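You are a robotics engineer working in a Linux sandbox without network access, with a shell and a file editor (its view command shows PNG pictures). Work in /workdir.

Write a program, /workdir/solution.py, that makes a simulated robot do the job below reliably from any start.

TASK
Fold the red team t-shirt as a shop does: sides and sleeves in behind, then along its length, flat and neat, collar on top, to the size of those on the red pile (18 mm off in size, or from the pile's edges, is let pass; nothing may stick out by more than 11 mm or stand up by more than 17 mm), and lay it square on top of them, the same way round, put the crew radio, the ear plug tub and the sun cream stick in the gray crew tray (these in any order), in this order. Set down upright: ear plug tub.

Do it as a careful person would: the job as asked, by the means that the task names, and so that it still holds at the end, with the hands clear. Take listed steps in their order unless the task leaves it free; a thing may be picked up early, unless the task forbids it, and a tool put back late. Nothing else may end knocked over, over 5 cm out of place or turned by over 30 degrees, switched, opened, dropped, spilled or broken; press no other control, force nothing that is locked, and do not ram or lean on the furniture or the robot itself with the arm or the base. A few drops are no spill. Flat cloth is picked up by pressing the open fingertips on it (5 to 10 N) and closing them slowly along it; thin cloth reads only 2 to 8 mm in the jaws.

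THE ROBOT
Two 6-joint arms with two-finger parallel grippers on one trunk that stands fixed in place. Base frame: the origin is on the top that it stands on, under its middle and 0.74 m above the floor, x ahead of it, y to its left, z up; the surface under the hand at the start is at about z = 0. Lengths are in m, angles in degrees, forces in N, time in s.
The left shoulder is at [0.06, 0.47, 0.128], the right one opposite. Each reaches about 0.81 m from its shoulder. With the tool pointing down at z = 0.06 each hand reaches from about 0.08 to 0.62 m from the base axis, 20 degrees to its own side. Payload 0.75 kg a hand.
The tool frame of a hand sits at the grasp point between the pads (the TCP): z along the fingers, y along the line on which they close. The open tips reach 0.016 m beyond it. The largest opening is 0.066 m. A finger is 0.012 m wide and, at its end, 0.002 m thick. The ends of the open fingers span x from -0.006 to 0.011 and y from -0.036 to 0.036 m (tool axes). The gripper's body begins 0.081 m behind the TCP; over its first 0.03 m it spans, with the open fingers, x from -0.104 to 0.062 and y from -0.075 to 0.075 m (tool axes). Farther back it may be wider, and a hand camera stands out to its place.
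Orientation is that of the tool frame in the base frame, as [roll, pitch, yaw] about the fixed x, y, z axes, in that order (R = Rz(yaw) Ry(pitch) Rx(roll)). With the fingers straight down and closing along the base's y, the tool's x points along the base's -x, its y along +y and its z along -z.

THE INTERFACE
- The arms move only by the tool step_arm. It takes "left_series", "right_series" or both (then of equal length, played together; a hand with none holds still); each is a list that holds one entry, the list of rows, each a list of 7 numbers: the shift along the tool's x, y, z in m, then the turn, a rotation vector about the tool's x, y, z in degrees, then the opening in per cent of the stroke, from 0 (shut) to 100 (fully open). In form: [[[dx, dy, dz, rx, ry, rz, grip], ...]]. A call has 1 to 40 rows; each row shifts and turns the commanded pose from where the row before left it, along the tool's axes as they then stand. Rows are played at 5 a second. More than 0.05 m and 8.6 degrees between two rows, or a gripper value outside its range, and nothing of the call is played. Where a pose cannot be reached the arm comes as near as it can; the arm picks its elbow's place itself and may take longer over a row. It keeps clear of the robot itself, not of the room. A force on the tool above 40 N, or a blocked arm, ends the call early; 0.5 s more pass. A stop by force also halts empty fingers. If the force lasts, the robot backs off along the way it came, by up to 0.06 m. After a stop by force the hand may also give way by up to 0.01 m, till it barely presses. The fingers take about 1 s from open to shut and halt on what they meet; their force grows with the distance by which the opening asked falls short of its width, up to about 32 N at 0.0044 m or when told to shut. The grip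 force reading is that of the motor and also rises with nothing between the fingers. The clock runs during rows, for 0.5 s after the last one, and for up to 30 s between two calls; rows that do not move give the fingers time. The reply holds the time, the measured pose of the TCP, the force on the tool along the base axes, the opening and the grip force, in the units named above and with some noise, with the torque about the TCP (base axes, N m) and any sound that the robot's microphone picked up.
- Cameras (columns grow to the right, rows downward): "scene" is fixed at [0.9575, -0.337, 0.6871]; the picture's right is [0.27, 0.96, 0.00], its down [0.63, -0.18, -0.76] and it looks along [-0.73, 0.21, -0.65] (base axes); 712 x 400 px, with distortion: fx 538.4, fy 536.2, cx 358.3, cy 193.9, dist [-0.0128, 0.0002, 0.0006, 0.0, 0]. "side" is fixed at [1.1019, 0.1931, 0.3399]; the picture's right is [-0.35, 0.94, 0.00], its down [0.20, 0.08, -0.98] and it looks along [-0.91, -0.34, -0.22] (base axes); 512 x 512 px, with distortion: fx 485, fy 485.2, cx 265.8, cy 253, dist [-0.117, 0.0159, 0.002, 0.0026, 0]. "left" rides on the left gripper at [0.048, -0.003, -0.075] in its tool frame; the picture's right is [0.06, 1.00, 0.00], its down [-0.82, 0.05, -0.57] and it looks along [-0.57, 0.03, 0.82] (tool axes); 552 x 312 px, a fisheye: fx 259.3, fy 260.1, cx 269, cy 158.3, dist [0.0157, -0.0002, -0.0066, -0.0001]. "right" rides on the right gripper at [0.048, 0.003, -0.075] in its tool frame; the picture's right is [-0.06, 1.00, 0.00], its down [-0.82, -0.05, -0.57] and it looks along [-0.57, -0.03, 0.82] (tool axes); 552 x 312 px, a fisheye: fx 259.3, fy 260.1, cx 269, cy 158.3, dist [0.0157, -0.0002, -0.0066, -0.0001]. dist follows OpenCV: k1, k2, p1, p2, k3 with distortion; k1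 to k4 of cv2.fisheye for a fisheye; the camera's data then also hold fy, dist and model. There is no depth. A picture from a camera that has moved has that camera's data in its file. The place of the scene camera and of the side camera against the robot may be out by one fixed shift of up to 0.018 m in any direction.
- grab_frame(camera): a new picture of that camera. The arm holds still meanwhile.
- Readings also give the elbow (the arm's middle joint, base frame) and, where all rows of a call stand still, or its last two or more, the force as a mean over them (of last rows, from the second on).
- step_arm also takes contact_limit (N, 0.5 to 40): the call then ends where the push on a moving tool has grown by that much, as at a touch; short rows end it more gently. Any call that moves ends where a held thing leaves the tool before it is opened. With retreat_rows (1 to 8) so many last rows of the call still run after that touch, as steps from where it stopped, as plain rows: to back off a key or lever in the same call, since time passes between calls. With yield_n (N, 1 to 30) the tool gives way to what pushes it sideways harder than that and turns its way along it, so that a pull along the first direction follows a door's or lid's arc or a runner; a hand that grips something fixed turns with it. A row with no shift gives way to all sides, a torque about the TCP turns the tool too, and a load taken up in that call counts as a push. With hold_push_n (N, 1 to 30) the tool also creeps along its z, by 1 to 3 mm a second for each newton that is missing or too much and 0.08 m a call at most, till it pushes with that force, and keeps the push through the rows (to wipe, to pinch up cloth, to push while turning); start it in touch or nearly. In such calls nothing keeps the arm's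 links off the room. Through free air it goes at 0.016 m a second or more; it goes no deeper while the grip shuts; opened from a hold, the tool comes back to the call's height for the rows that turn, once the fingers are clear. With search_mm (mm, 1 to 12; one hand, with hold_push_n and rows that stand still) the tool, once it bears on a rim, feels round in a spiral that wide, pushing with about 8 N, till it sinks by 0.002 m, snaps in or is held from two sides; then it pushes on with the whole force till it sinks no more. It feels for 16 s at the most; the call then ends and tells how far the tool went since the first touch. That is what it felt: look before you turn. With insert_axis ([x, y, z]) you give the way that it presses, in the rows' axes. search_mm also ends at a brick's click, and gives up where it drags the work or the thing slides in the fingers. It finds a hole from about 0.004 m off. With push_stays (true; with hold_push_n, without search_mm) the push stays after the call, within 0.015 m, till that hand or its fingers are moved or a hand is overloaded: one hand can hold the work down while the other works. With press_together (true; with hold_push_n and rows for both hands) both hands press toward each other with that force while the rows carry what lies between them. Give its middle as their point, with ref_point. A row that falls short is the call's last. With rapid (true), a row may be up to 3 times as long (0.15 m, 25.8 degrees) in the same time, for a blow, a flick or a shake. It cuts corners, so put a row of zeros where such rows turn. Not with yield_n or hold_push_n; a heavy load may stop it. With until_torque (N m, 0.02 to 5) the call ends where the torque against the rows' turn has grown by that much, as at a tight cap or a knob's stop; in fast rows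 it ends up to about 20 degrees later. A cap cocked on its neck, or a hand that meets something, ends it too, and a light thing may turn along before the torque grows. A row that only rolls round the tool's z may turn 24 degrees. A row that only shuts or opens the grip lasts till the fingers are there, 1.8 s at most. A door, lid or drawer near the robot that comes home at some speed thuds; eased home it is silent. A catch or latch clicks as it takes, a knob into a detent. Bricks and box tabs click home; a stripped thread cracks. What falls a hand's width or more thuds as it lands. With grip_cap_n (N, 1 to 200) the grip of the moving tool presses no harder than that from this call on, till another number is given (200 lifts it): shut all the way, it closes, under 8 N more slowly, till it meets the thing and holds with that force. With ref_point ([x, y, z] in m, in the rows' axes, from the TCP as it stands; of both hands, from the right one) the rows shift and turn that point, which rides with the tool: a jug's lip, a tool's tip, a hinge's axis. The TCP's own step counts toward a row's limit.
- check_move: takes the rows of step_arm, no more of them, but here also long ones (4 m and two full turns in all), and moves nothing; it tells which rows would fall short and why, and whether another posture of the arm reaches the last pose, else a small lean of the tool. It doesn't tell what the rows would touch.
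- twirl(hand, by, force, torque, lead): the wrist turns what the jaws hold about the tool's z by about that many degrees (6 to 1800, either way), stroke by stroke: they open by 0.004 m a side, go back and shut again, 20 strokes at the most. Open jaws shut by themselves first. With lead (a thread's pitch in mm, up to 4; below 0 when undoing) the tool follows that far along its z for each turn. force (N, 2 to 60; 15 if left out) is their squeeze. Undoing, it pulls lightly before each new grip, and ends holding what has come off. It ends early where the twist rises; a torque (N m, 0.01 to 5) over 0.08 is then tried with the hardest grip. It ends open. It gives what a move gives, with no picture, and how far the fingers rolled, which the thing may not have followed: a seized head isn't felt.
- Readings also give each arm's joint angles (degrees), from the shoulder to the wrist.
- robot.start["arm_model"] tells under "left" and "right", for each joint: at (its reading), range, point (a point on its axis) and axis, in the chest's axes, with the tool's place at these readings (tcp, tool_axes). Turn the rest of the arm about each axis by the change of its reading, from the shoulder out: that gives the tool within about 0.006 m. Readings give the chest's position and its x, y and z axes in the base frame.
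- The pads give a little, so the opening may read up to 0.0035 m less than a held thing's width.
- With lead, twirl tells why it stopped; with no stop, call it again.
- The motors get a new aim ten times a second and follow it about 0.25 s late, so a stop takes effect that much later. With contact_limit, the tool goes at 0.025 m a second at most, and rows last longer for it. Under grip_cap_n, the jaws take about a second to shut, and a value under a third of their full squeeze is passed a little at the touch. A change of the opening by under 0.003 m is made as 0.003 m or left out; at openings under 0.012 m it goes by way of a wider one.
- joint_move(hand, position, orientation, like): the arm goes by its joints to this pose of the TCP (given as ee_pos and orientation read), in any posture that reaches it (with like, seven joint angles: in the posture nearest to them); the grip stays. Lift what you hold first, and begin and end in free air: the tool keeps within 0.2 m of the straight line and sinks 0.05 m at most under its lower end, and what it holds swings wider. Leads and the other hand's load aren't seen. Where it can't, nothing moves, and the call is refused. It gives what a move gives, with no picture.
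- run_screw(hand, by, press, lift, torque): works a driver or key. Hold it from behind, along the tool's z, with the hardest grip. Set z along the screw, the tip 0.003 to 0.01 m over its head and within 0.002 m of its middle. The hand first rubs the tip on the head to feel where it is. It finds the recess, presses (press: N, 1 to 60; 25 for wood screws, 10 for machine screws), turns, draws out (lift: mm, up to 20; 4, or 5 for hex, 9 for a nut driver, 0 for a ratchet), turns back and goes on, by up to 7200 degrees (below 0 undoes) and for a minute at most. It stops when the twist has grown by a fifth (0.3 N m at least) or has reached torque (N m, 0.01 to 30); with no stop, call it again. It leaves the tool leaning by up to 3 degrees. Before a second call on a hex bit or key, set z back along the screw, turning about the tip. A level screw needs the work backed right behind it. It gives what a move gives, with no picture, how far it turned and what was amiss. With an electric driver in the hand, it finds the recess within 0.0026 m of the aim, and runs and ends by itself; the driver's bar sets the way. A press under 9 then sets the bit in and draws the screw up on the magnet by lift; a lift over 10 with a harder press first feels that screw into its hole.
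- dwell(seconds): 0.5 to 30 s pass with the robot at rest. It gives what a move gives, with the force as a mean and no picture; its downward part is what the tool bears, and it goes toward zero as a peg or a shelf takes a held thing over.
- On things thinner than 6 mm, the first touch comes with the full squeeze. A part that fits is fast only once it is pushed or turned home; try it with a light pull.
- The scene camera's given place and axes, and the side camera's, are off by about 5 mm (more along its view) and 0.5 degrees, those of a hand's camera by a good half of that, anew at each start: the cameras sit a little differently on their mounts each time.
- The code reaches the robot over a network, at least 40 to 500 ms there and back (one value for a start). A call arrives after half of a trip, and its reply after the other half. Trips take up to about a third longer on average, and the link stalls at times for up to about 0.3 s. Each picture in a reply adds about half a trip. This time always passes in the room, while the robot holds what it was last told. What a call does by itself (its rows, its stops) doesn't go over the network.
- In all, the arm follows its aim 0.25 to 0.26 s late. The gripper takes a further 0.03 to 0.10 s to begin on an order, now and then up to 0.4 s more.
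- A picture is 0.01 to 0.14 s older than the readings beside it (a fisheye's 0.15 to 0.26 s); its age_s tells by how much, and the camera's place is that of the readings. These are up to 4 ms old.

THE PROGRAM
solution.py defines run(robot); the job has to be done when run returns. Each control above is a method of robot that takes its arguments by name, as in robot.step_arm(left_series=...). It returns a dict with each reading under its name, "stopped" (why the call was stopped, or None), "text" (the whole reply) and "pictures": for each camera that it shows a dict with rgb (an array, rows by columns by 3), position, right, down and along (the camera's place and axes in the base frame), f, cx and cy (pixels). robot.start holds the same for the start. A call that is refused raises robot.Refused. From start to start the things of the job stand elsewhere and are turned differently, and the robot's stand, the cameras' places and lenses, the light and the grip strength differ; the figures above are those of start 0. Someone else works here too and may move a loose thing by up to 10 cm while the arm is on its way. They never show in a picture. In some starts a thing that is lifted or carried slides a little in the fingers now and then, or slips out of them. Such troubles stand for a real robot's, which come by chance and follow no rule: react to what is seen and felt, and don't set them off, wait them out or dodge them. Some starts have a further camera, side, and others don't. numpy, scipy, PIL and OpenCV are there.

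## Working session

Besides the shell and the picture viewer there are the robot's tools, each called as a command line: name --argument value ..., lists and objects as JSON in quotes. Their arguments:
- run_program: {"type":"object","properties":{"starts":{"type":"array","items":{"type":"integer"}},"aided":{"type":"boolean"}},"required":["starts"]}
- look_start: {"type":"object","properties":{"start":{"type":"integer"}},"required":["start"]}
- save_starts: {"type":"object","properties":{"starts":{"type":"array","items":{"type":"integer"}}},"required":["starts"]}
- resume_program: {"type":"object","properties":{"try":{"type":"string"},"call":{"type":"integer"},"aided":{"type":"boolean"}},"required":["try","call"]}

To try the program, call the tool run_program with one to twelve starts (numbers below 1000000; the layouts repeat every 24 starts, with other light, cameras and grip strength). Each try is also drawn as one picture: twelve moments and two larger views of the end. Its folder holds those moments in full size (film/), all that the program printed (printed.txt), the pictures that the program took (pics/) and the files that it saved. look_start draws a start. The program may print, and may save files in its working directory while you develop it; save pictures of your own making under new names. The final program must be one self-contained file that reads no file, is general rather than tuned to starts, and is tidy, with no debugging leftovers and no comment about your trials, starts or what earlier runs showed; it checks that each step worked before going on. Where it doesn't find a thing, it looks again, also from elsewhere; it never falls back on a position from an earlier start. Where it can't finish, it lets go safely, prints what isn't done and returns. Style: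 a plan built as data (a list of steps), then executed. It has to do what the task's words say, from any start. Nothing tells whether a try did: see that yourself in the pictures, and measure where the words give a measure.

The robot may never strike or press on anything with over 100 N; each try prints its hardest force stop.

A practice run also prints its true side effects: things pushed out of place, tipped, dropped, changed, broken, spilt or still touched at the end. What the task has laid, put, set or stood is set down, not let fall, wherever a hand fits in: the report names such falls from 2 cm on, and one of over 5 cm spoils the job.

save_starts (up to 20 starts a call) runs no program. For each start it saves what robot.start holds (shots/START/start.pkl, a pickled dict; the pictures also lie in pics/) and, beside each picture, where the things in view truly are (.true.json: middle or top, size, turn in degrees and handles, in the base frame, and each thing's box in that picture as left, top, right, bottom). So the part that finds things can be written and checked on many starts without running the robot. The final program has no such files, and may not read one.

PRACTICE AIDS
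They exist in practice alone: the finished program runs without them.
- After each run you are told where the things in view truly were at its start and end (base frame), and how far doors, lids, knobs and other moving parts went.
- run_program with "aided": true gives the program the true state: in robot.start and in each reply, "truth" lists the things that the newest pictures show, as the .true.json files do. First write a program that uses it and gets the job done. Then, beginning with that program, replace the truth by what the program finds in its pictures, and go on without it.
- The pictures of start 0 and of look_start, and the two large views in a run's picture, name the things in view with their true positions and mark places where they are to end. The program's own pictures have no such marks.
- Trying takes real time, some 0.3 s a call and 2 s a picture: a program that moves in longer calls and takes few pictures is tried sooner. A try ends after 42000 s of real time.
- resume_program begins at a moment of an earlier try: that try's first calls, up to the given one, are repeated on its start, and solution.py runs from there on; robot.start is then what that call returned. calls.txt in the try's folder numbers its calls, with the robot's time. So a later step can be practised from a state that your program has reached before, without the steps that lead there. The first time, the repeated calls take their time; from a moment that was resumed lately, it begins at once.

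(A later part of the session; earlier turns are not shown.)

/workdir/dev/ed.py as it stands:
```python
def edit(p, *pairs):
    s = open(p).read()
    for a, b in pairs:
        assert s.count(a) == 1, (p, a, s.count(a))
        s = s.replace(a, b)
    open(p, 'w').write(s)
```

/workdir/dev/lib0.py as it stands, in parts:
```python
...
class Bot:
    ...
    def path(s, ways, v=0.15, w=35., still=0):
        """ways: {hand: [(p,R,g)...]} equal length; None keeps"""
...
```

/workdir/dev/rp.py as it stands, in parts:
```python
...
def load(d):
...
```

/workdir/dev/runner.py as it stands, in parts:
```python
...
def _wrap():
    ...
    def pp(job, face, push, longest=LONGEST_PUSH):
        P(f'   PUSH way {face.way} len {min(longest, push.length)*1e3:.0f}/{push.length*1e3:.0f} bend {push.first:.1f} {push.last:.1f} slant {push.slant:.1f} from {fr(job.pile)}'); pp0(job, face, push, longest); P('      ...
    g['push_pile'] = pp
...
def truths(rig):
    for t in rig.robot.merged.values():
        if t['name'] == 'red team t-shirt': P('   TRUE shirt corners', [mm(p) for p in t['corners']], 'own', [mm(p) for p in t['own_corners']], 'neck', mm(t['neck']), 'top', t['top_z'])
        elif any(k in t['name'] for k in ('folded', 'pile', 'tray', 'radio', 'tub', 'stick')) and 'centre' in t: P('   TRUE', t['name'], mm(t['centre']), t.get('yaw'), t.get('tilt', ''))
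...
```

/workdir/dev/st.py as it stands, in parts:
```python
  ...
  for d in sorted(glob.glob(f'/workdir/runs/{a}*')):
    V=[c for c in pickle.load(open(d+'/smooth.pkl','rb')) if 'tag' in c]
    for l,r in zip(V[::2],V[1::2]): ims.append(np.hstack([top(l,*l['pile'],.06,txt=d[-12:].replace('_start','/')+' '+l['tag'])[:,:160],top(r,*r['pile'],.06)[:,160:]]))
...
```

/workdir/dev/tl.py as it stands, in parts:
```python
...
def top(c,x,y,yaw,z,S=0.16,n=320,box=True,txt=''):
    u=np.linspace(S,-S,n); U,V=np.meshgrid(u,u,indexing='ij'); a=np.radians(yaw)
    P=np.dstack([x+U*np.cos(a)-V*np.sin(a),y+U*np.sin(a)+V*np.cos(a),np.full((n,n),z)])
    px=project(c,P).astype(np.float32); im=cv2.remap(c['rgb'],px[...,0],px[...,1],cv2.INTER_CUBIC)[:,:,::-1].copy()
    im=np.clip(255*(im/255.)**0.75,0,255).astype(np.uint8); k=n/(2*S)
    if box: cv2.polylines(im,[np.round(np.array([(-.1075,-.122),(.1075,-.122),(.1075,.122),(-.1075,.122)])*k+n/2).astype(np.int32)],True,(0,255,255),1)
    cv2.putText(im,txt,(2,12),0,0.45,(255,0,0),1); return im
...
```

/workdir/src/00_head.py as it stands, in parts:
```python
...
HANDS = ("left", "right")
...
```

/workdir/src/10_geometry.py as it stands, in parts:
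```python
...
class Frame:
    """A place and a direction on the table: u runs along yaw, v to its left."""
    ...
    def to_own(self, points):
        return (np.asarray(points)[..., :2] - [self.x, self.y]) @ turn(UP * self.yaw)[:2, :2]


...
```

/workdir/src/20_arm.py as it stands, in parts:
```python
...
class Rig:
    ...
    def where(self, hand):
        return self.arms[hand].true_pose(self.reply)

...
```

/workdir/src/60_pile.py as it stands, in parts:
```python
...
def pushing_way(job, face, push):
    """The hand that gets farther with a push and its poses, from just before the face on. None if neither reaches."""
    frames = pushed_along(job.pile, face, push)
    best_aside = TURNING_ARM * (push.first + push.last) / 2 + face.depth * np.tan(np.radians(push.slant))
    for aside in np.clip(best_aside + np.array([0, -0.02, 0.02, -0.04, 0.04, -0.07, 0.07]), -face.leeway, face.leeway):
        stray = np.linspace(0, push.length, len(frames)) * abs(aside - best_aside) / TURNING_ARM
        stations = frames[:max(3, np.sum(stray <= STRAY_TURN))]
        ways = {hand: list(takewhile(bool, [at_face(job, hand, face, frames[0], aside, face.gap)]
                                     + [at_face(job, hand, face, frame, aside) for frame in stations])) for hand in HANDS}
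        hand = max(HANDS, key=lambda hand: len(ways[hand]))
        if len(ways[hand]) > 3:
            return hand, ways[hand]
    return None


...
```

run_program --starts '[563,559,547,541,558,555]' --aided true

```text
start 563: the program ran to its end; ended at 404 s after 188 calls; force stops 0; side effects: none; picture: runs/142_start563/film.png
truly, at the start (base frame, m): red team t-shirt middle [0.321, 0.1, 0.002], its own corners (two of the hem, then the upper outer ends) [[0.581, -0.082, 0.002], [0.581, 0.282, 0.003], [0.194, 0.374, 0.003], [0.194, -0.174, 0.003]], the middle of its top edge [0.097, 0.1, 0.002], 100% lying open; crew radio middle [0.523, -0.219, 0.015], turned 91.0 degrees; gray crew tray top [0.335, -0.3, 0.004], turned 90.0 degrees; ear plug tub middle [0.53, -0.288, 0.023], turned 92.0 degrees; sun cream stick middle [0.504, -0.351, 0.035], turned 94.0 degrees; gray crew tray middle [0.335, -0.3, 0.015], turned 90.0 degrees
truly, at the end (base frame, m): red team t-shirt middle [0.478, 0.503, 0.052], its own corners (two of the hem, then the upper outer ends) [[0.358, 0.443, 0.055], [0.356, 0.53, 0.052], [0.437, 0.439, 0.055], [0.438, 0.55, 0.051]], the middle of its top edge [0.364, 0.505, 0.049], 28% lying open; crew radio middle [0.523, -0.219, 0.015], turned 91.0 degrees; gray crew tray top [0.335, -0.3, 0.004], turned 90.0 degrees; ear plug tub middle [0.53, -0.288, 0.023], turned 92.0 degrees; sun cream stick middle [0.504, -0.351, 0.035], turned 94.0 degrees; gray crew tray middle [0.335, -0.3, 0.015], turned 90.0 degrees; folded team t-shirt middle [0.464, 0.499, 0.031], turned 95.0 degrees; folded team t-shirt middle [0.46, 0.495, 0.01], turned 94.0 degrees

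start 559: the program ran to its end; ended at 471 s after 223 calls; force stops 0; side effects: none; picture: runs/142_start559/film.png
truly, at the start (base frame, m): red team t-shirt middle [0.371, 0.05, 0.002], its own corners (two of the hem, then the upper outer ends) [[0.631, -0.132, 0.002], [0.631, 0.232, 0.003], [0.244, 0.324, 0.003], [0.244, -0.224, 0.003]], the middle of its top edge [0.147, 0.05, 0.002], 100% lying open; crew radio middle [0.572, -0.248, 0.015], turned 88.0 degrees; gray crew tray top [0.385, -0.35, 0.004], turned 90.0 degrees; ear plug tub middle [0.521, -0.332, 0.023], turned 91.0 degrees; sun cream stick middle [0.578, -0.406, 0.035], turned 102.0 degrees; folded team t-shirt middle [0.373, 0.471, 0.031], turned 110.0 degrees; folded team t-shirt middle [0.375, 0.464, 0.01], turned 108.0 degrees; gray crew tray middle [0.385, -0.35, 0.015], turned 90.0 degrees
truly, at the end (base frame, m): red team t-shirt middle [0.423, 0.496, 0.052], its own corners (two of the hem, then the upper outer ends) [[0.31, 0.427, 0.052], [0.285, 0.508, 0.052], [0.407, 0.428, 0.055], [0.368, 0.547, 0.051]], the middle of its top edge [0.315, 0.47, 0.048], 28% lying open; crew radio middle [0.572, -0.248, 0.015], turned 88.0 degrees; gray crew tray top [0.385, -0.35, 0.004], turned 90.0 degrees; ear plug tub middle [0.521, -0.332, 0.023], turned 91.0 degrees; sun cream stick middle [0.578, -0.406, 0.035], turned 102.0 degrees; gray crew tray middle [0.385, -0.35, 0.015], turned 90.0 degrees; folded team t-shirt middle [0.414, 0.486, 0.031], turned 108.0 degrees; folded team t-shirt middle [0.41, 0.483, 0.01], turned 107.0 degrees

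start 547: the program ran to its end; ended at 392 s after 217 calls; force stops 0; side effects: none; picture: runs/142_start547/film.png
truly, at the start (base frame, m): red team t-shirt middle [0.371, 0.05, 0.002], its own corners (two of the hem, then the upper outer ends) [[0.631, -0.132, 0.002], [0.631, 0.232, 0.003], [0.244, 0.324, 0.003], [0.244, -0.224, 0.003]], the middle of its top edge [0.147, 0.05, 0.002], 100% lying open; crew radio middle [0.562, -0.198, 0.015], turned 100.0 degrees; gray crew tray top [0.385, -0.35, 0.004], turned 90.0 degrees; ear plug tub middle [0.589, -0.319, 0.023], turned 123.0 degrees; sun cream stick middle [0.559, -0.413, 0.035], turned 108.0 degrees; folded team t-shirt middle [0.381, 0.474, 0.031], turned 97.0 degrees; folded team t-shirt middle [0.38, 0.466, 0.01], turned 94.0 degrees; gray crew tray middle [0.385, -0.35, 0.015], turned 90.0 degrees
truly, at the end (base frame, m): red team t-shirt middle [0.387, 0.486, 0.052], its own corners (two of the hem, then the upper outer ends) [[0.266, 0.409, 0.048], [0.26, 0.498, 0.052], [0.357, 0.414, 0.056], [0.345, 0.541, 0.051]], the middle of its top edge [0.272, 0.498, 0.054], 28% lying open; crew radio middle [0.562, -0.198, 0.015], turned 100.0 degrees; gray crew tray top [0.385, -0.35, 0.004], turned 90.0 degrees; ear plug tub middle [0.589, -0.319, 0.023], turned 123.0 degrees; sun cream stick middle [0.559, -0.413, 0.035], turned 108.0 degrees; gray crew tray middle [0.385, -0.35, 0.015], turned 90.0 degrees; folded team t-shirt middle [0.377, 0.481, 0.031], turned 97.0 degrees; folded team t-shirt middle [0.373, 0.475, 0.01], turned 96.0 degrees

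start 541: the program ran to its end; ended at 343 s after 191 calls; force stops 0; side effects: none; picture: runs/142_start541/film.png
truly, at the start (base frame, m): red team t-shirt middle [0.371, 0.05, 0.002], its own corners (two of the hem, then the upper outer ends) [[0.631, -0.132, 0.002], [0.631, 0.232, 0.003], [0.244, 0.324, 0.003], [0.244, -0.224, 0.003]], the middle of its top edge [0.147, 0.05, 0.002], 100% lying open; crew radio middle [0.547, -0.202, 0.015], turned 97.0 degrees; gray crew tray top [0.385, -0.35, 0.004], turned 90.0 degrees; ear plug tub middle [0.565, -0.281, 0.023], turned 67.0 degrees; sun cream stick middle [0.557, -0.417, 0.035], turned 105.0 degrees; folded team t-shirt middle [0.477, 0.426, 0.031], turned 87.0 degrees; folded team t-shirt middle [0.479, 0.426, 0.01], turned 84.0 degrees; gray crew tray middle [0.385, -0.35, 0.015], turned 90.0 degrees
truly, at the end (base frame, m): red team t-shirt middle [0.51, 0.426, 0.052], its own corners (two of the hem, then the upper outer ends) [[0.385, 0.408, 0.05], [0.387, 0.464, 0.053], [0.469, 0.356, 0.056], [0.475, 0.494, 0.051]], the middle of its top edge [0.395, 0.433, 0.049], 26% lying open; crew radio middle [0.547, -0.202, 0.015], turned 97.0 degrees; gray crew tray top [0.385, -0.35, 0.004], turned 90.0 degrees; ear plug tub middle [0.565, -0.281, 0.023], turned 67.0 degrees; sun cream stick middle [0.557, -0.417, 0.035], turned 105.0 degrees; gray crew tray middle [0.385, -0.35, 0.015], turned 90.0 degrees; folded team t-shirt middle [0.5, 0.426, 0.031], turned 87.0 degrees; folded team t-shirt middle [0.5, 0.43, 0.01], turned 86.0 degrees

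start 558: the program ran to its end; ended at 371 s after 193 calls; force stops 0; side effects: none; picture: runs/142_start558/film.png
truly, at the start (base frame, m): red team t-shirt middle [0.321, 0.05, 0.002], its own corners (two of the hem, then the upper outer ends) [[0.581, -0.132, 0.002], [0.581, 0.232, 0.003], [0.194, 0.324, 0.003], [0.194, -0.224, 0.003]], the middle of its top edge [0.097, 0.05, 0.002], 100% lying open; crew radio middle [0.505, -0.224, 0.015], turned 74.0 degrees; gray crew tray top [0.335, -0.35, 0.004], turned 90.0 degrees; ear plug tub middle [0.508, -0.324, 0.023], turned 78.0 degrees; sun cream stick middle [0.516, -0.421, 0.035], turned 109.0 degrees; folded team t-shirt middle [0.322, 0.493, 0.031], turned 117.0 degrees; folded team t-shirt middle [0.325, 0.491, 0.01], turned 115.0 degrees; gray crew tray middle [0.335, -0.35, 0.015], turned 90.0 degrees
truly, at the end (base frame, m): red team t-shirt middle [0.335, 0.51, 0.052], its own corners (two of the hem, then the upper outer ends) [[0.238, 0.428, 0.052], [0.206, 0.486, 0.048], [0.338, 0.427, 0.056], [0.274, 0.552, 0.051]], the middle of its top edge [0.231, 0.459, 0.049], 27% lying open; crew radio middle [0.505, -0.224, 0.015], turned 74.0 degrees; gray crew tray top [0.335, -0.35, 0.004], turned 90.0 degrees; ear plug tub middle [0.508, -0.324, 0.023], turned 78.0 degrees; sun cream stick middle [0.516, -0.421, 0.035], turned 109.0 degrees; gray crew tray middle [0.335, -0.35, 0.015], turned 90.0 degrees; folded team t-shirt middle [0.328, 0.503, 0.031], turned 117.0 degrees; folded team t-shirt middle [0.32, 0.496, 0.01], turned 118.0 degrees

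start 555: the program ran to its end; ended at 357 s after 198 calls; force stops 0; side effects: none; picture: runs/142_start555/film.png
truly, at the start (base frame, m): red team t-shirt middle [0.321, 0.1, 0.002], its own corners (two of the hem, then the upper outer ends) [[0.581, -0.082, 0.002], [0.581, 0.282, 0.003], [0.194, 0.374, 0.003], [0.194, -0.174, 0.003]], the middle of its top edge [0.097, 0.1, 0.002], 100% lying open; crew radio middle [0.499, -0.222, 0.015], turned 85.0 degrees; gray crew tray top [0.335, -0.3, 0.004], turned 90.0 degrees; ear plug tub middle [0.527, -0.3, 0.023], turned 117.0 degrees; sun cream stick middle [0.49, -0.369, 0.035], turned 118.0 degrees; gray crew tray middle [0.335, -0.3, 0.015], turned 90.0 degrees
truly, at the end (base frame, m): red team t-shirt middle [0.449, 0.473, 0.052], its own corners (two of the hem, then the upper outer ends) [[0.325, 0.46, 0.052], [0.33, 0.518, 0.054], [0.405, 0.412, 0.056], [0.419, 0.539, 0.051]], the middle of its top edge [0.335, 0.499, 0.053], 27% lying open; crew radio middle [0.499, -0.222, 0.015], turned 85.0 degrees; gray crew tray top [0.335, -0.3, 0.004], turned 90.0 degrees; ear plug tub middle [0.527, -0.3, 0.023], turned 117.0 degrees; sun cream stick middle [0.49, -0.369, 0.035], turned 118.0 degrees; gray crew tray middle [0.335, -0.3, 0.015], turned 90.0 degrees; folded team t-shirt middle [0.439, 0.469, 0.031], turned 86.0 degrees; folded team t-shirt middle [0.437, 0.472, 0.01], turned 86.0 degrees
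```

```bash
cd /workdir && for d in runs/142*; do echo "## ${d: -3}"; sed -n '/SLABS smooth/,$p' $d/log.txt | grep -E "SLABS|PUSH|STOP|stop" | sed 's/   PUSH way //; s/   SLABS//' | cut -c1-170; done
```

```text
## 541
 smooth hem [-114, -115] hemz [50, 53] low [5, 1] mid [10, 0] neck [-106, 2] top 69 home 
95 len 120/120 bend 0.1 0.1 slant 7.3 from (492,37,-0.8)
95 len 110/110 bend -0.1 -0.1 slant 2.4 from (477,150,0.6)
95 len 60/60 bend -0.5 -0.5 slant 1.0 from (474,194,1.8)
95 len 40/40 bend -1.2 -1.2 slant 0.1 from (473,221,2.7)
95 len 120/164 bend -1.9 0.6 slant -7.0 from (469,265,2.5)
95 len 45/45 bend -3.1 1.6 slant -7.0 from (468,385,-2.3)
 return hem [-114, -114] hemz [50, 53] low [5, 3] mid [10, 0] neck [-105, 2] top 69 home [-14, 0]
 near test
0 len 40/40 bend -0.0 0.0 slant 0.0 from (469,429,-2.1)
 return hem [-114, -115] hemz [50, 53] low [0, 4] mid [10, 1] neck [-105, 1] top 69 home [-8, -2]
## 547
 smooth hem [-119, -113] hemz [48, 52] low [0, 2] mid [12, 4] neck [-101, 30] top 68 home 
95 len 120/120 bend 0.1 0.1 slant 8.7 from (498,40,-0.4)
95 len 110/110 bend 0.5 0.5 slant 6.8 from (485,154,-3.4)
95 len 70/70 bend 1.0 1.0 slant 6.8 from (485,182,-3.9)
95 len 50/50 bend 1.4 1.4 slant 6.6 from (484,202,-4.0)
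95 len 120/278 bend 3.2 -1.7 slant 7.0 from (484,217,-4.4)
95 len 120/235 bend 3.9 -2.7 slant 7.0 from (482,263,-0.0)
95 len 120/158 bend 3.9 -4.0 slant 7.0 from (470,343,10.4)
178 len 26/37 bend -4.0 -4.0 slant -7.0 from (423,460,15.6)
95 len 20/20 bend -3.4 -4.0 slant 7.0 from (402,462,11.6)
178 len 9/9 bend 0.1 -1.7 slant 7.0 from (395,485,7.1)
 return hem [-119, -114] hemz [48, 52] low [-5, -5] mid [11, 4] neck [-102, 30] top 68 home [-5, 8]
 near face out of reach
## 555
 smooth hem [-114, -113] hemz [52, 54] low [-1, 2] mid [9, 4] neck [-106, 23] top 70 home 
95 len 120/120 bend 0.2 0.2 slant 4.4 from (481,42,-1.4)
95 len 80/80 bend 0.6 0.6 slant 0.9 from (466,167,-2.7)
95 len 120/274 bend 1.3 -1.0 slant 5.6 from (465,206,-4.0)
95 len 120/196 bend 2.8 -2.3 slant 7.0 from (464,286,-3.5)
95 len 71/71 bend 4.0 -4.0 slant 7.0 from (449,412,1.3)
178 len 25/27 bend 2.5 0.0 slant 7.0 from (437,485,-3.1)
-93 len 13/13 bend 2.0 1.4 slant 7.0 from (406,487,-2.8)
 return hem [-113, -113] hemz [52, 54] low [-5, -2] mid [9, 4] neck [-107, 22] top 70 home [-6, 3]
 near test
0 len 40/40 bend 0.0 -0.0 slant 0.0 from (405,478,-3.0)
 return hem [-113, -112] hemz [52, 54] low [-2, 3] mid [10, 5] neck [-106, 23] top 70 home [-5, -2]
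## 558
 smooth hem [-115, -118] hemz [52, 48] low [-14, 0] mid [8, 3] neck [-107, 5] top 70 home 
95 len 120/120 bend -0.1 -0.1 slant 4.4 from (485,39,0.9)
95 len 80/80 bend 0.3 0.3 slant 0.2 from (465,162,-1.5)
95 len 120/330 bend 2.8 0.4 slant 4.9 from (466,203,-2.6)
95 len 120/288 bend 3.0 0.2 slant 6.4 from (464,247,0.9)
95 len 120/166 bend 4.0 -1.0 slant 7.0 from (432,372,15.6)
178 len 28/40 bend -4.0 1.4 slant -7.0 from (367,483,28.8)
95 len 31/31 bend 0.1 -0.8 slant 7.0 from (344,473,28.3)
 return hem [-114, -116] hemz [52, 48] low [-10, -3] mid [9, 3] neck [-106, 5] top 70 home [5, 8]
 near face out of reach
## 559
 smooth hem [-119, -117] hemz [52, 52] low [-1, 4] mid [11, 3] neck [-101, 11] top 71 home 
95 len 120/120 bend -0.2 -0.2 slant 9.6 from (505,33,1.7)
95 len 110/110 bend 0.2 0.2 slant 5.9 from (486,155,-1.1)
95 len 80/80 bend 0.5 0.5 slant 6.3 from (486,180,-2.2)
95 len 60/60 bend 1.0 1.0 slant 7.9 from (489,201,-3.6)
95 len 120/283 bend 3.6 -0.3 slant 7.0 from (493,222,-5.6)
95 len 120/267 bend 4.0 1.3 slant 7.0 from (500,251,-11.5)
95 len 120/187 bend 4.0 1.5 slant 7.0 from (498,340,1.2)
178 len 56/80 bend -4.0 2.8 slant -7.0 from (454,471,20.8)
95 len 28/28 bend 2.4 0.7 slant 7.0 from (393,455,17.8)
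-93 len 17/17 bend 1.3 2.0 slant -7.0 from (375,493,18.3)
 return hem [-117, -115] hemz [52, 52] low [3, 1] mid [13, 8] neck [-98, 17] top 70 home [5, 6]
 near test
0 len 40/40 bend -0.0 0.0 slant 0.0 from (376,483,19.2)
 return hem [-117, -116] hemz [52, 52] low [-5, -2] mid [12, 7] neck [-99, 15] top 70 home [-3, 0]
## 563
 smooth hem [-111, -105] hemz [55, 52] low [-3, 0] mid [14, 3] neck [-100, 13] top 75 home 
95 len 120/120 bend -0.2 -0.2 slant 5.2 from (488,40,1.0)
95 len 90/90 bend -0.3 -0.3 slant 0.6 from (472,160,1.6)
95 len 50/50 bend -1.1 -1.1 slant 0.0 from (470,196,3.1)
95 len 120/248 bend 0.7 0.1 slant 1.7 from (464,250,0.1)
95 len 120/122 bend 0.5 -0.1 slant 3.6 from (450,376,4.0)
 return hem [-112, -104] hemz [55, 52] low [-4, -6] mid [14, 2] neck [-99, 14] top 74 home [9, 3]
 near test
0 len 40/40 bend 0.0 -0.0 slant -0.0 from (430,498,5.2)
 return hem [-110, -105] hemz [55, 52] low [-4, -4] mid [14, 3] neck [-99, 15] top 74 home [-5, -1]
```

```bash
cd /workdir && export OMP_NUM_THREADS=1 && python3 - <<'E'
import sys; sys.path.insert(0,'dev')
from ed import edit
edit('src/60_pile.py',
("""    for aside in np.clip(best_aside + np.array([0, -0.02, 0.02, -0.04, 0.04, -0.07, 0.07]), -face.leeway, face.leeway):
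""","""    asides = np.clip([best_aside, *np.linspace(-0.08, 0.08, 9)], -face.leeway, face.leeway)
    for aside in sorted(asides, key=lambda aside: abs(aside - best_aside)):
"""))
E
python3 dev/hs.py '[(0,.45)]' 300 v | cut -c1-330; python3 dev/rs.py 300 | cut -c1-600; cat dev/sh.py; cat dev/fu.py; ls runs/140_start552 runs/142_start547; ls runs | cut -c1-3 | uniq | tr '\n' ' '
```

```text
0 0.45 {'ok': 300} n [4. 5. 7.] x [476. 502. 535.] yaw [-23. -13.  -6.  -1.]
Counter({'ok': 300}) pushes [ 7.  9. 12.] err [ 6. 12. 21. 23.] yaw [2. 4. 7. 8.] near 5
# sh.py RUNS: shear between the halves after the lay
import sys; sys.path.insert(0,'/workdir/dev')
from rp import *
from l6 import slabs
from tl import top
import re
def fits(d):
    o={};step=None;grip={}
    for l in open(d+'/log.txt'):
        if l.startswith('== '): step=l.split()[1]
        m=re.match(r'   shirt fit   \((\S+),(\S+),(\S+)\) len (\S+) skew (\S+) -1:(\[.*?\])(?: 1:(\[.*\]))? misfit',l)
        if m: o.setdefault(step,[]).append(dict(f=Frame(float(m[1])/1e3,float(m[2])/1e3,float(m[3])),len=float(m[4]),skew=float(m[5]),r=json.loads(m[6]),l=json.loads(m[7] or '0')))
        m=re.findall(r'[lr] (\[[^\]]*\]) e\S+ \S+ \S+ F\S+ \S+ \S+ w(\S+)',l)
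        if len(m)==2 and 'work_cloth' in l: grip.setdefault(step,[]).append([(np.array(json.loads(a))/1e3,float(w)) for a,w in m])
    return o,grip
rows=[]
for a in sys.argv[1:]:
  for d in sorted(glob.glob(f'/workdir/runs/{a}*')):
    try:
        o=slabs(d); F,G=fits(d); last='smooth' if 'smooth' in o else 'lay'; p0=o['fetch',True]; E=[]
        for c,side in zip([c for c in pickle.load(open(d+f'/{last}.pkl','rb')) if c['name'] in HANDS][-2:],(1,-1)):
            im=top(c,p0.x,p0.y,p0.yaw,0.058,box=False).astype(float); red=(im[...,2]>1.25*im[...,1])&(im[...,2]>45); red=ndimage.binary_opening(red,iterations=1)
            red=red[:,:160] if side>0 else red[:,:159:-1]
            e=np.where(red.any(1),160-red.argmax(1),0); E.append(int(e[200:285].max()))
    except Exception as e: print(d,repr(e)); continue
    def nh(s,f): return f.to_own(s[2]/1e3)[1]*1e3, f.to_own(s[1][:2]/1e3)[:,1].mean()*1e3
    f0=F['left'][-1]; n0,h0=nh(o['left'],f0['f']); f1=F['length'][-1]; n1,h1=nh(o['length'],f1['f']); n2,h2=nh(o[last],p0); f2=F['lay'][0]
    g1,g2=G['length'][0],G['lay'][-2]
    du1=(f0['f'].to_own(g1[0][0])-f0['f'].to_own(g1[1][0]))[0]*1e3; du2=(f1['f'].to_own(g2[0][0])-f1['f'].to_own(g2[1][0]))[0]*1e3
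    sl=lambda s:(s[1][3][1]-s[1][2][1])
    r=[sum(E),f0['l'][0]+f0['r'][0],n2-n0,h2-h0,n1-n0,h1-h0,du1,du2,f0['f'].yaw,f1['f'].yaw,f2['f'].yaw,p0.yaw,f0['skew'],f1['skew'],g1[0][1],g1[1][1],g2[0][1],g2[1][1],sl(o['left']),sl(o['length']),sl(o[last])]
    rows.append(r); print(d[-12:].replace('_start','/'),' '.join(f'{x:5.1f}' if i in (8,9,10,11,14,15,16,17) else f'{x:4.0f}' for i,x in enumerate(r)))
names='w w0 neck hem neck1 hem1 du1 du2 yaw0 yaw1 yaw2 yawp skew0 skew1 gl1 gr1 gl2 gr2 sl0 sl1 sl2'.split()
print(names); R=np.array(rows); shear=R[:,2]-R[:,3]
print('mean',np.round(R.mean(0),1).tolist()); print('sd',np.round(R.std(0),1).tolist()); print('shear',shear.mean(),shear.std())
print('corr w',{n:round(np.corrcoef(R[:,0],R[:,i])[0,1],2).item() for i,n in enumerate(names)},np.corrcoef(R[:,0],abs(shear))[0,1])
print('corr shear',{n:round(np.corrcoef(shear,R[:,i])[0,1],2).item() for i,n in enumerate(names)})
np.save('/tmp/sh.npy',R)
# fu.py run... : unaided runs; shirt on the pile after lay / after smoothing (pile frame as fitted before the lay), and last look
import sys; sys.path.insert(0,'/workdir/dev')
from rp import *
from tl import top
from multiprocessing import Pool
def edges(vs,p):
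    E=[]; half=[]; 
    for v,side in zip(vs,(1,-1)):
        c=cam(v); im=top(c,p.x,p.y,p.yaw,0.058,box=False).astype(float); red=(im[...,2]>1.25*im[...,1])&(im[...,2]>45); red=ndimage.binary_opening(red,iterations=1)
        red=red[:,:160] if side>0 else red[:,:159:-1]
        e=np.where(red.any(1),160-red.argmax(1),0); E.append([int(e[200:285].max()),int(e[120:200].max()),int(e[38:120].max())])
        im=top(c,p.x,p.y,p.yaw,0.058); half.append(im[:,:160] if side>0 else im[:,160:])
    return E,np.hstack(half)
def one(d):
    nm=d.split('/')[-1].replace('_start','/')
    try:
        rig,views=load(d); sc=[i for i,v in enumerate(views) if v.camera=='scene']
        pairs=[(a,b) for a,b in zip(views,views[1:]) if a.camera=='left' and b.camera=='right' and b.n==a.n+1 and abs(tip(a)[1]-tip(b)[1])<8 and abs(tip(a)[0][2]-.2)<.012 and a.n>100]
        a,b=pairs[0]; yaw=(tip(a)[1]+tip(b)[1])/2; g=Frame(*((tip(a)[0]+tip(b)[0])/2)[:2],yaw).shifted(.15)
        pv=[v for v in views if v.n<a.n and v.camera=='left' and tip(v)[0][2]>.235][-1]
        p=fit_place([pv],RED,PILE_OUTLINE,g).values.shifted(-PILE_OFFSET)
        E0,im0=edges(pairs[0],p); E,im1=edges(pairs[-1],p)
        f=fit_shirt(list(pairs[-1]),on_pile(Shirt(p,.244,{1:FOLDED_EDGE,-1:FOLDED_EDGE}),p.shifted(PILE_OFFSET))); c=p.to_own(f.values.outline())
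        s=f"{nm} lay w{max(E0[0])+max(E0[1])} | L{E[0]} R{E[1]} w{max(E[0])+max(E[1])} fit u{mm([c[:,0].min(),c[:,0].max()])} v{mm([c[:,1].min(),c[:,1].max()])} seen {f.seen:.2f}"
        lv=[v for v in views if v.camera=='left'][-1]; t,y=tip(lv)
        q,_=match_outline([lv],RED,PILE_OUTLINE,range(-45,46,5)); f=fit_shirt([lv],on_pile(f.values,q)).values; q=f.frame.shifted(f.length/2)
        im2=top(cam(lv),q.x,q.y,q.yaw,0.058); cv2.putText(im1,nm,(2,12),0,0.45,(255,0,0),1)
        return s.replace(', ',','),np.vstack([im1,im2])
    except Exception as e: return f'{nm} {e!r}',np.zeros((640,320,3),np.uint8)
if __name__=='__main__':
    ds=[d for a in sys.argv[1:] for d in sorted(glob.glob(f'/workdir/runs/{a}*'))]
    rows=Pool(4).map(one,ds); print('\n'.join(r[0] for r in rows)); ims=[r[1] for r in rows]
    while len(ims)%6: ims.append(np.zeros_like(ims[0]))
    cv2.imwrite('/workdir/view/a.png',np.vstack([np.hstack(ims[i:i+6]) for i in range(0,len(ims),6)]))
runs/140_start552:
cal.pkl
calls.txt
film
film.png
pics
printed.txt
solution.py

runs/142_start547:
calls.txt
ck_fetch.json
ck_lay.json
ck_left.json
ck_length.json
ck_near.json
ck_pile.json
ck_return.json
ck_right.json
ck_shirt.json
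ck_smooth.json
fetch.pkl
film
film.png
lay.pkl
left.pkl
length.pkl
log.txt
near.pkl
pics
pile.pkl
printed.txt
return.pkl
right.pkl
shirt.pkl
smooth.pkl
solution.py
003 004 005 006 007 008 009 010 011 012 013 014 015 016 017 018 019 020 021 022 023 024 025 026 027 028 029 030 031 032 033 034 035 036 037 038 039 040 041 042 043 044 045 046 047 048 049 050 051 052 053 054 055 056 057 058 059 060 061 062 063 064 065 066 067 068 069 070 071 072 073 074 075 076 077 078 079 080 081 082 083 084 085 086 087 088 089 090 091 092 093 094 095 096 097 098 099 100 101 102 103 104 105 106 107 108 109 110 111 112 113 114 115 116 117 118 119 120 121 122 123 124 125 126 127 128 129 130 131 132 133 134 135 136 137 138 139 140 141 142 
```

```bash
cd /workdir && export OMP_NUM_THREADS=1 && cat > dev/sh3.py <<'E'
# sh3.py RUNS (aided): neck, hem middle, edges in the upper slab's true frame
import sys; sys.path.insert(0,'/workdir/dev')
from rp import *
from tl import top
rows=[]; ims=[]
for a in sys.argv[1:]:
  for d in sorted(glob.glob(f'/workdir/runs/{a}*')):
    try:
        V=pickle.load(open(d+'/smooth.pkl','rb')); T={}
        for c in V:
            for t in c['truth'] or []: T[t['name'],t.get('centre',[0,0,0])[2]>.02]=t
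        t=T['folded team t-shirt',True]; p=Frame(*t['centre'][:2],t['yaw']-90); s=T['red team t-shirt',True]; E=[]; half=[]
        for c,side in zip([c for c in V if c['name'] in HANDS][:2],(1,-1)):
            im=top(c,p.x,p.y,p.yaw,0.058,box=False).astype(float); red=(im[...,2]>1.25*im[...,1])&(im[...,2]>45); red=ndimage.binary_opening(red,iterations=1)
            red=red[:,:160] if side>0 else red[:,:159:-1]
            e=np.where(red.any(1),160-red.argmax(1),0); E+=[int(e[200:285].max()),int(e[38:120].max())]
            im=top(c,p.x,p.y,p.yaw,0.058); half.append(im[:,:160] if side>0 else im[:,160:])
        C=p.to_own(np.array(s['own_corners']))*1e3; n=p.to_own(np.array(s['neck']))*1e3
        r=[n[1],C[:2,1].mean(),n[1]-C[:2,1].mean(),p.to_own(np.array(s['centre']))[1]*1e3,*E,E[0]+E[2]]; rows.append(r); ims.append(np.hstack(half)); cv2.putText(ims[-1],d[-12:],(2,12),0,0.45,(255,0,0),1)
        print(d[-12:].replace('_start','/'),' '.join(f'{x:4.0f}' for x in r))
    except Exception as e: print(d,repr(e))
R=np.array(rows); print('neck hem shear mid Lnear Lfar Rnear Rfar w'); print(R.mean(0).round(1),R.std(0).round(1))
ims=ims[-6:]; cv2.imwrite('/workdir/view/a.png',np.vstack([np.hstack(ims[:3]),np.hstack(ims[3:])]))
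E
python3 dev/sh3.py 137 142; python3 dev/sh3.py 124 | tail -1;  python3 dev/sh3.py 123 | tail -1; python3 dev/sh3.py 142 >/dev/null
```

```text
137/133   17    3   13    1  111   97  104  101  215
137/176   22   -6   27   -0  112   95  116  111  228
137/190   -2   -1   -1   -5  109  101  102   96  211
137/517   26   13   13    4  121  105  105  103  226
137/525   10    3    6    5  108  103  112  100  220
137/527  -10   -0   -9   -4  107   97  112  101  219
137/528   -9   -8   -1   -4  109   99  109  100  218
137/529   -3   -2   -0    1  105  101  110   99  215
137/536   -2   -0   -2    0  109  101  111  106  220
137/541   21   -3   24    1  114   99  102   96  216
137/542  -27    2  -28   -5  115  104  115   97  230
137/547   25   10   16    6  117  106  103   99  220
142/541    2    5   -3    0  106  100  103   95  209
142/547   30  -13   43    4  119  103  110  101  229
142/555   23   12   10    4  115  102  102   99  217
142/558    5    8   -3    3  113   97  105   95  218
142/559   11   14   -3    3  116  104  101   95  217
142/563   13   -4   18    3  107  100  107  104  214
neck hem shear mid Lnear Lfar Rnear Rfar w
[  8.5   1.9   6.6   1.  111.8 100.8 107.2  99.9 219. ] [14.9  7.3 15.5  3.4  4.5  3.   4.7  4.1  5.7]
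[  8.   -7.5  15.5  -0.2 110.5 102.3 111.  101.7 221.5] [13.1  8.5 12.4  3.7  5.6  5.9  6.   4.3  6.8]
[  1.8  -2.    3.8  -1.6 110.8 101.3 110.8 100.2 221.6] [ 9.6 10.  16.6  3.   4.8  3.7  7.1  4.8  8.9]
```

View /workdir/view/a.png

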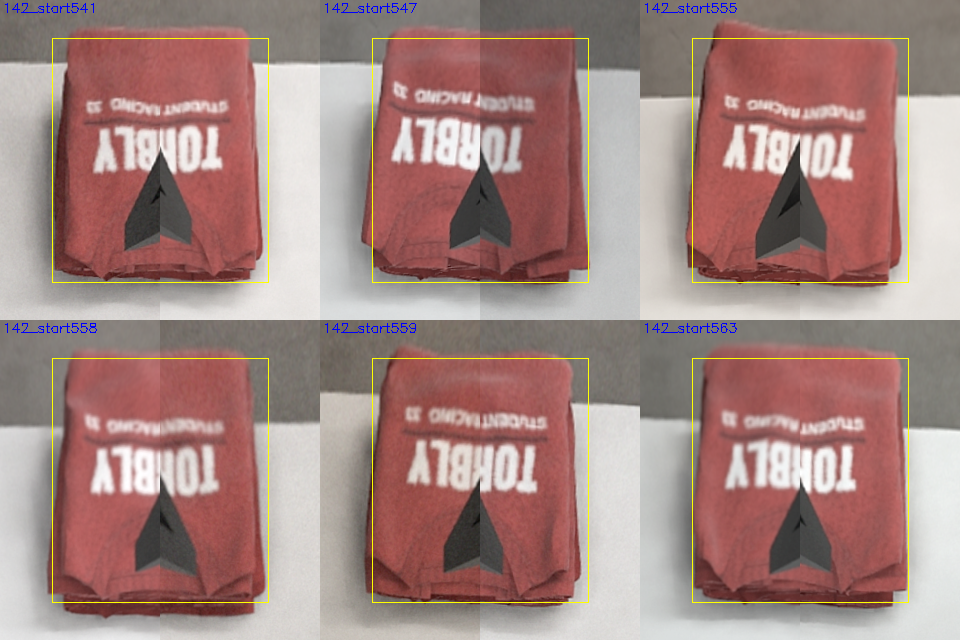

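```bash
cd /workdir && cat src/[0-9]*.py > solution.py && python3 -c "import solution" && awk 'length>132' solution.py | head; cp solution.py dev/final_143.py; rm -rf src_old16; cp -r src src_old16; diff dev/final_140.py solution.py
```

```text
        return cost(pushed_along(pile, face, push)) + push.length * (1 + (push.first ** 2 + push.last ** 2) / 4 + push.slant ** 2 / 25)
    starts = [(length, first, last, 1) for length in np.arange(0.02, 0.55, 0.04) for first in (-3, -1, 1, 3) for last in (-3, -1, 1, 3)]
                for hand, arm in rig.arms.items()} for v, rise in ((0.06, 0.065), (0.06, 0.01), (0.06, 0), (0.135, 0), (0.17, 0.065))]
    height = 0.016 + max([TRAY_HEIGHT] + [top for points, top in obstacles(job, thing) if gap(way, points) < width_of(place) / 2 + 0.014])
855,858c855,859
< # how far before it they come down, and how far they clear the table. Higher up they climb the pile's sloping sides.
< Face = namedtuple("Face", "way depth gap clearance")
< LEFT_FACE, RIGHT_FACE = Face(-93, 0.104, 0.02, 0.002), Face(95, 0.101, 0.02, 0.002)
< NEAR_FACE, FAR_FACE = Face(0, 0.122, 0.02, 0.0035), Face(178, 0.127, 0.03, 0.002)
---
> # how far they may be to one side, how far before it they come down, and how far they clear the table.
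> # Higher up they climb the pile's sloping sides.
> Face = namedtuple("Face", "way depth leeway gap clearance")
> LEFT_FACE, RIGHT_FACE = Face(-93, 0.104, 0.05, 0.02, 0.002), Face(95, 0.101, 0.075, 0.02, 0.002)
> NEAR_FACE, FAR_FACE = Face(0, 0.122, 0.05, 0.02, 0.0035), Face(178, 0.127, 0.05, 0.03, 0.002)
862c863,864
< FETCHING_PUSH, RETURNING_PUSH = 0.12, 0.19      # the longest between two looks
---
> LONGEST_PUSH = 0.12             # between two looks
> HANDOVER = Frame(0.45, 0.35, 0)     # the end of the lane along which the left hand's reach begins before the right one's ends
863a866
> STRAY_TURN = np.radians(8)      # a push that has to be made beside its best place ends when it has turned the pile this much
949c952,955
<     for aside in np.clip(best_aside + np.array([0, -0.02, 0.02, -0.04, 0.04, -0.07, 0.07]), -0.05, 0.05):
---
>     asides = np.clip([best_aside, *np.linspace(-0.08, 0.08, 9)], -face.leeway, face.leeway)
>     for aside in sorted(asides, key=lambda aside: abs(aside - best_aside)):
>         stray = np.linspace(0, push.length, len(frames)) * abs(aside - best_aside) / TURNING_ARM
>         stations = frames[:max(3, np.sum(stray <= STRAY_TURN))]
951c957
<                                      + [at_face(job, hand, face, frame, aside) for frame in frames])) for hand in HANDS}
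---
>                                      + [at_face(job, hand, face, frame, aside) for frame in stations])) for hand in HANDS}
958c964
< def push_pile(job, face, push, longest):
---
> def push_pile(job, face, push, longest=LONGEST_PUSH):
1007c1013
<         push_pile(job, face, plan_push(job.pile, face, cost), FETCHING_PUSH)
---
>         push_pile(job, face, plan_push(job.pile, face, cost))
1072a1079,1091
> def handover_push(job):
>     """The push along the lane to where the left hand reaches the pile's right face. None if it does so now."""
>     pile = job.pile
>     beyond_reach = [way for way in np.arange(0, HANDOVER.y - pile.y, 0.01)
>                     if not at_face(job, "left", RIGHT_FACE, pile.shifted(0, way), 0, RIGHT_FACE.gap)]
>     if not beyond_reach:
>         return None
>     length = min(max(beyond_reach) + 0.04, LONGEST_PUSH)
>     bend = np.clip(np.radians(HANDOVER.yaw - pile.yaw) / length, -4, 1.5)
>     course = np.degrees(np.arctan2(0.2, HANDOVER.x - pile.x) - bend * length / 2)
>     return Push(length, bend, bend, np.clip(course - pile.yaw - RIGHT_FACE.way, 0, 12))
> 
> 
1079c1098
<     for _ in range(16):
---
>     for _ in range(20):
1082,1086c1101,1102
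<         beyond_reach = next((way for way in np.arange(0, 0.3, 0.01)
<                              if at_face(job, "left", RIGHT_FACE, job.pile.shifted(0, way), 0, RIGHT_FACE.gap)), 0)
<         if beyond_reach:
<             face, push = RIGHT_FACE, Push(beyond_reach + 0.035, 0.6, 0.6, 3)
<         else:
---
>         face, push = RIGHT_FACE, handover_push(job)
>         if not push:
1095c1111
<         push_pile(job, face, push, max(0.025, 0.7 * push.length) if face is FAR_FACE else RETURNING_PUSH)
---
>         push_pile(job, face, push, max(0.025, 0.7 * push.length) if face is FAR_FACE else LONGEST_PUSH)
```

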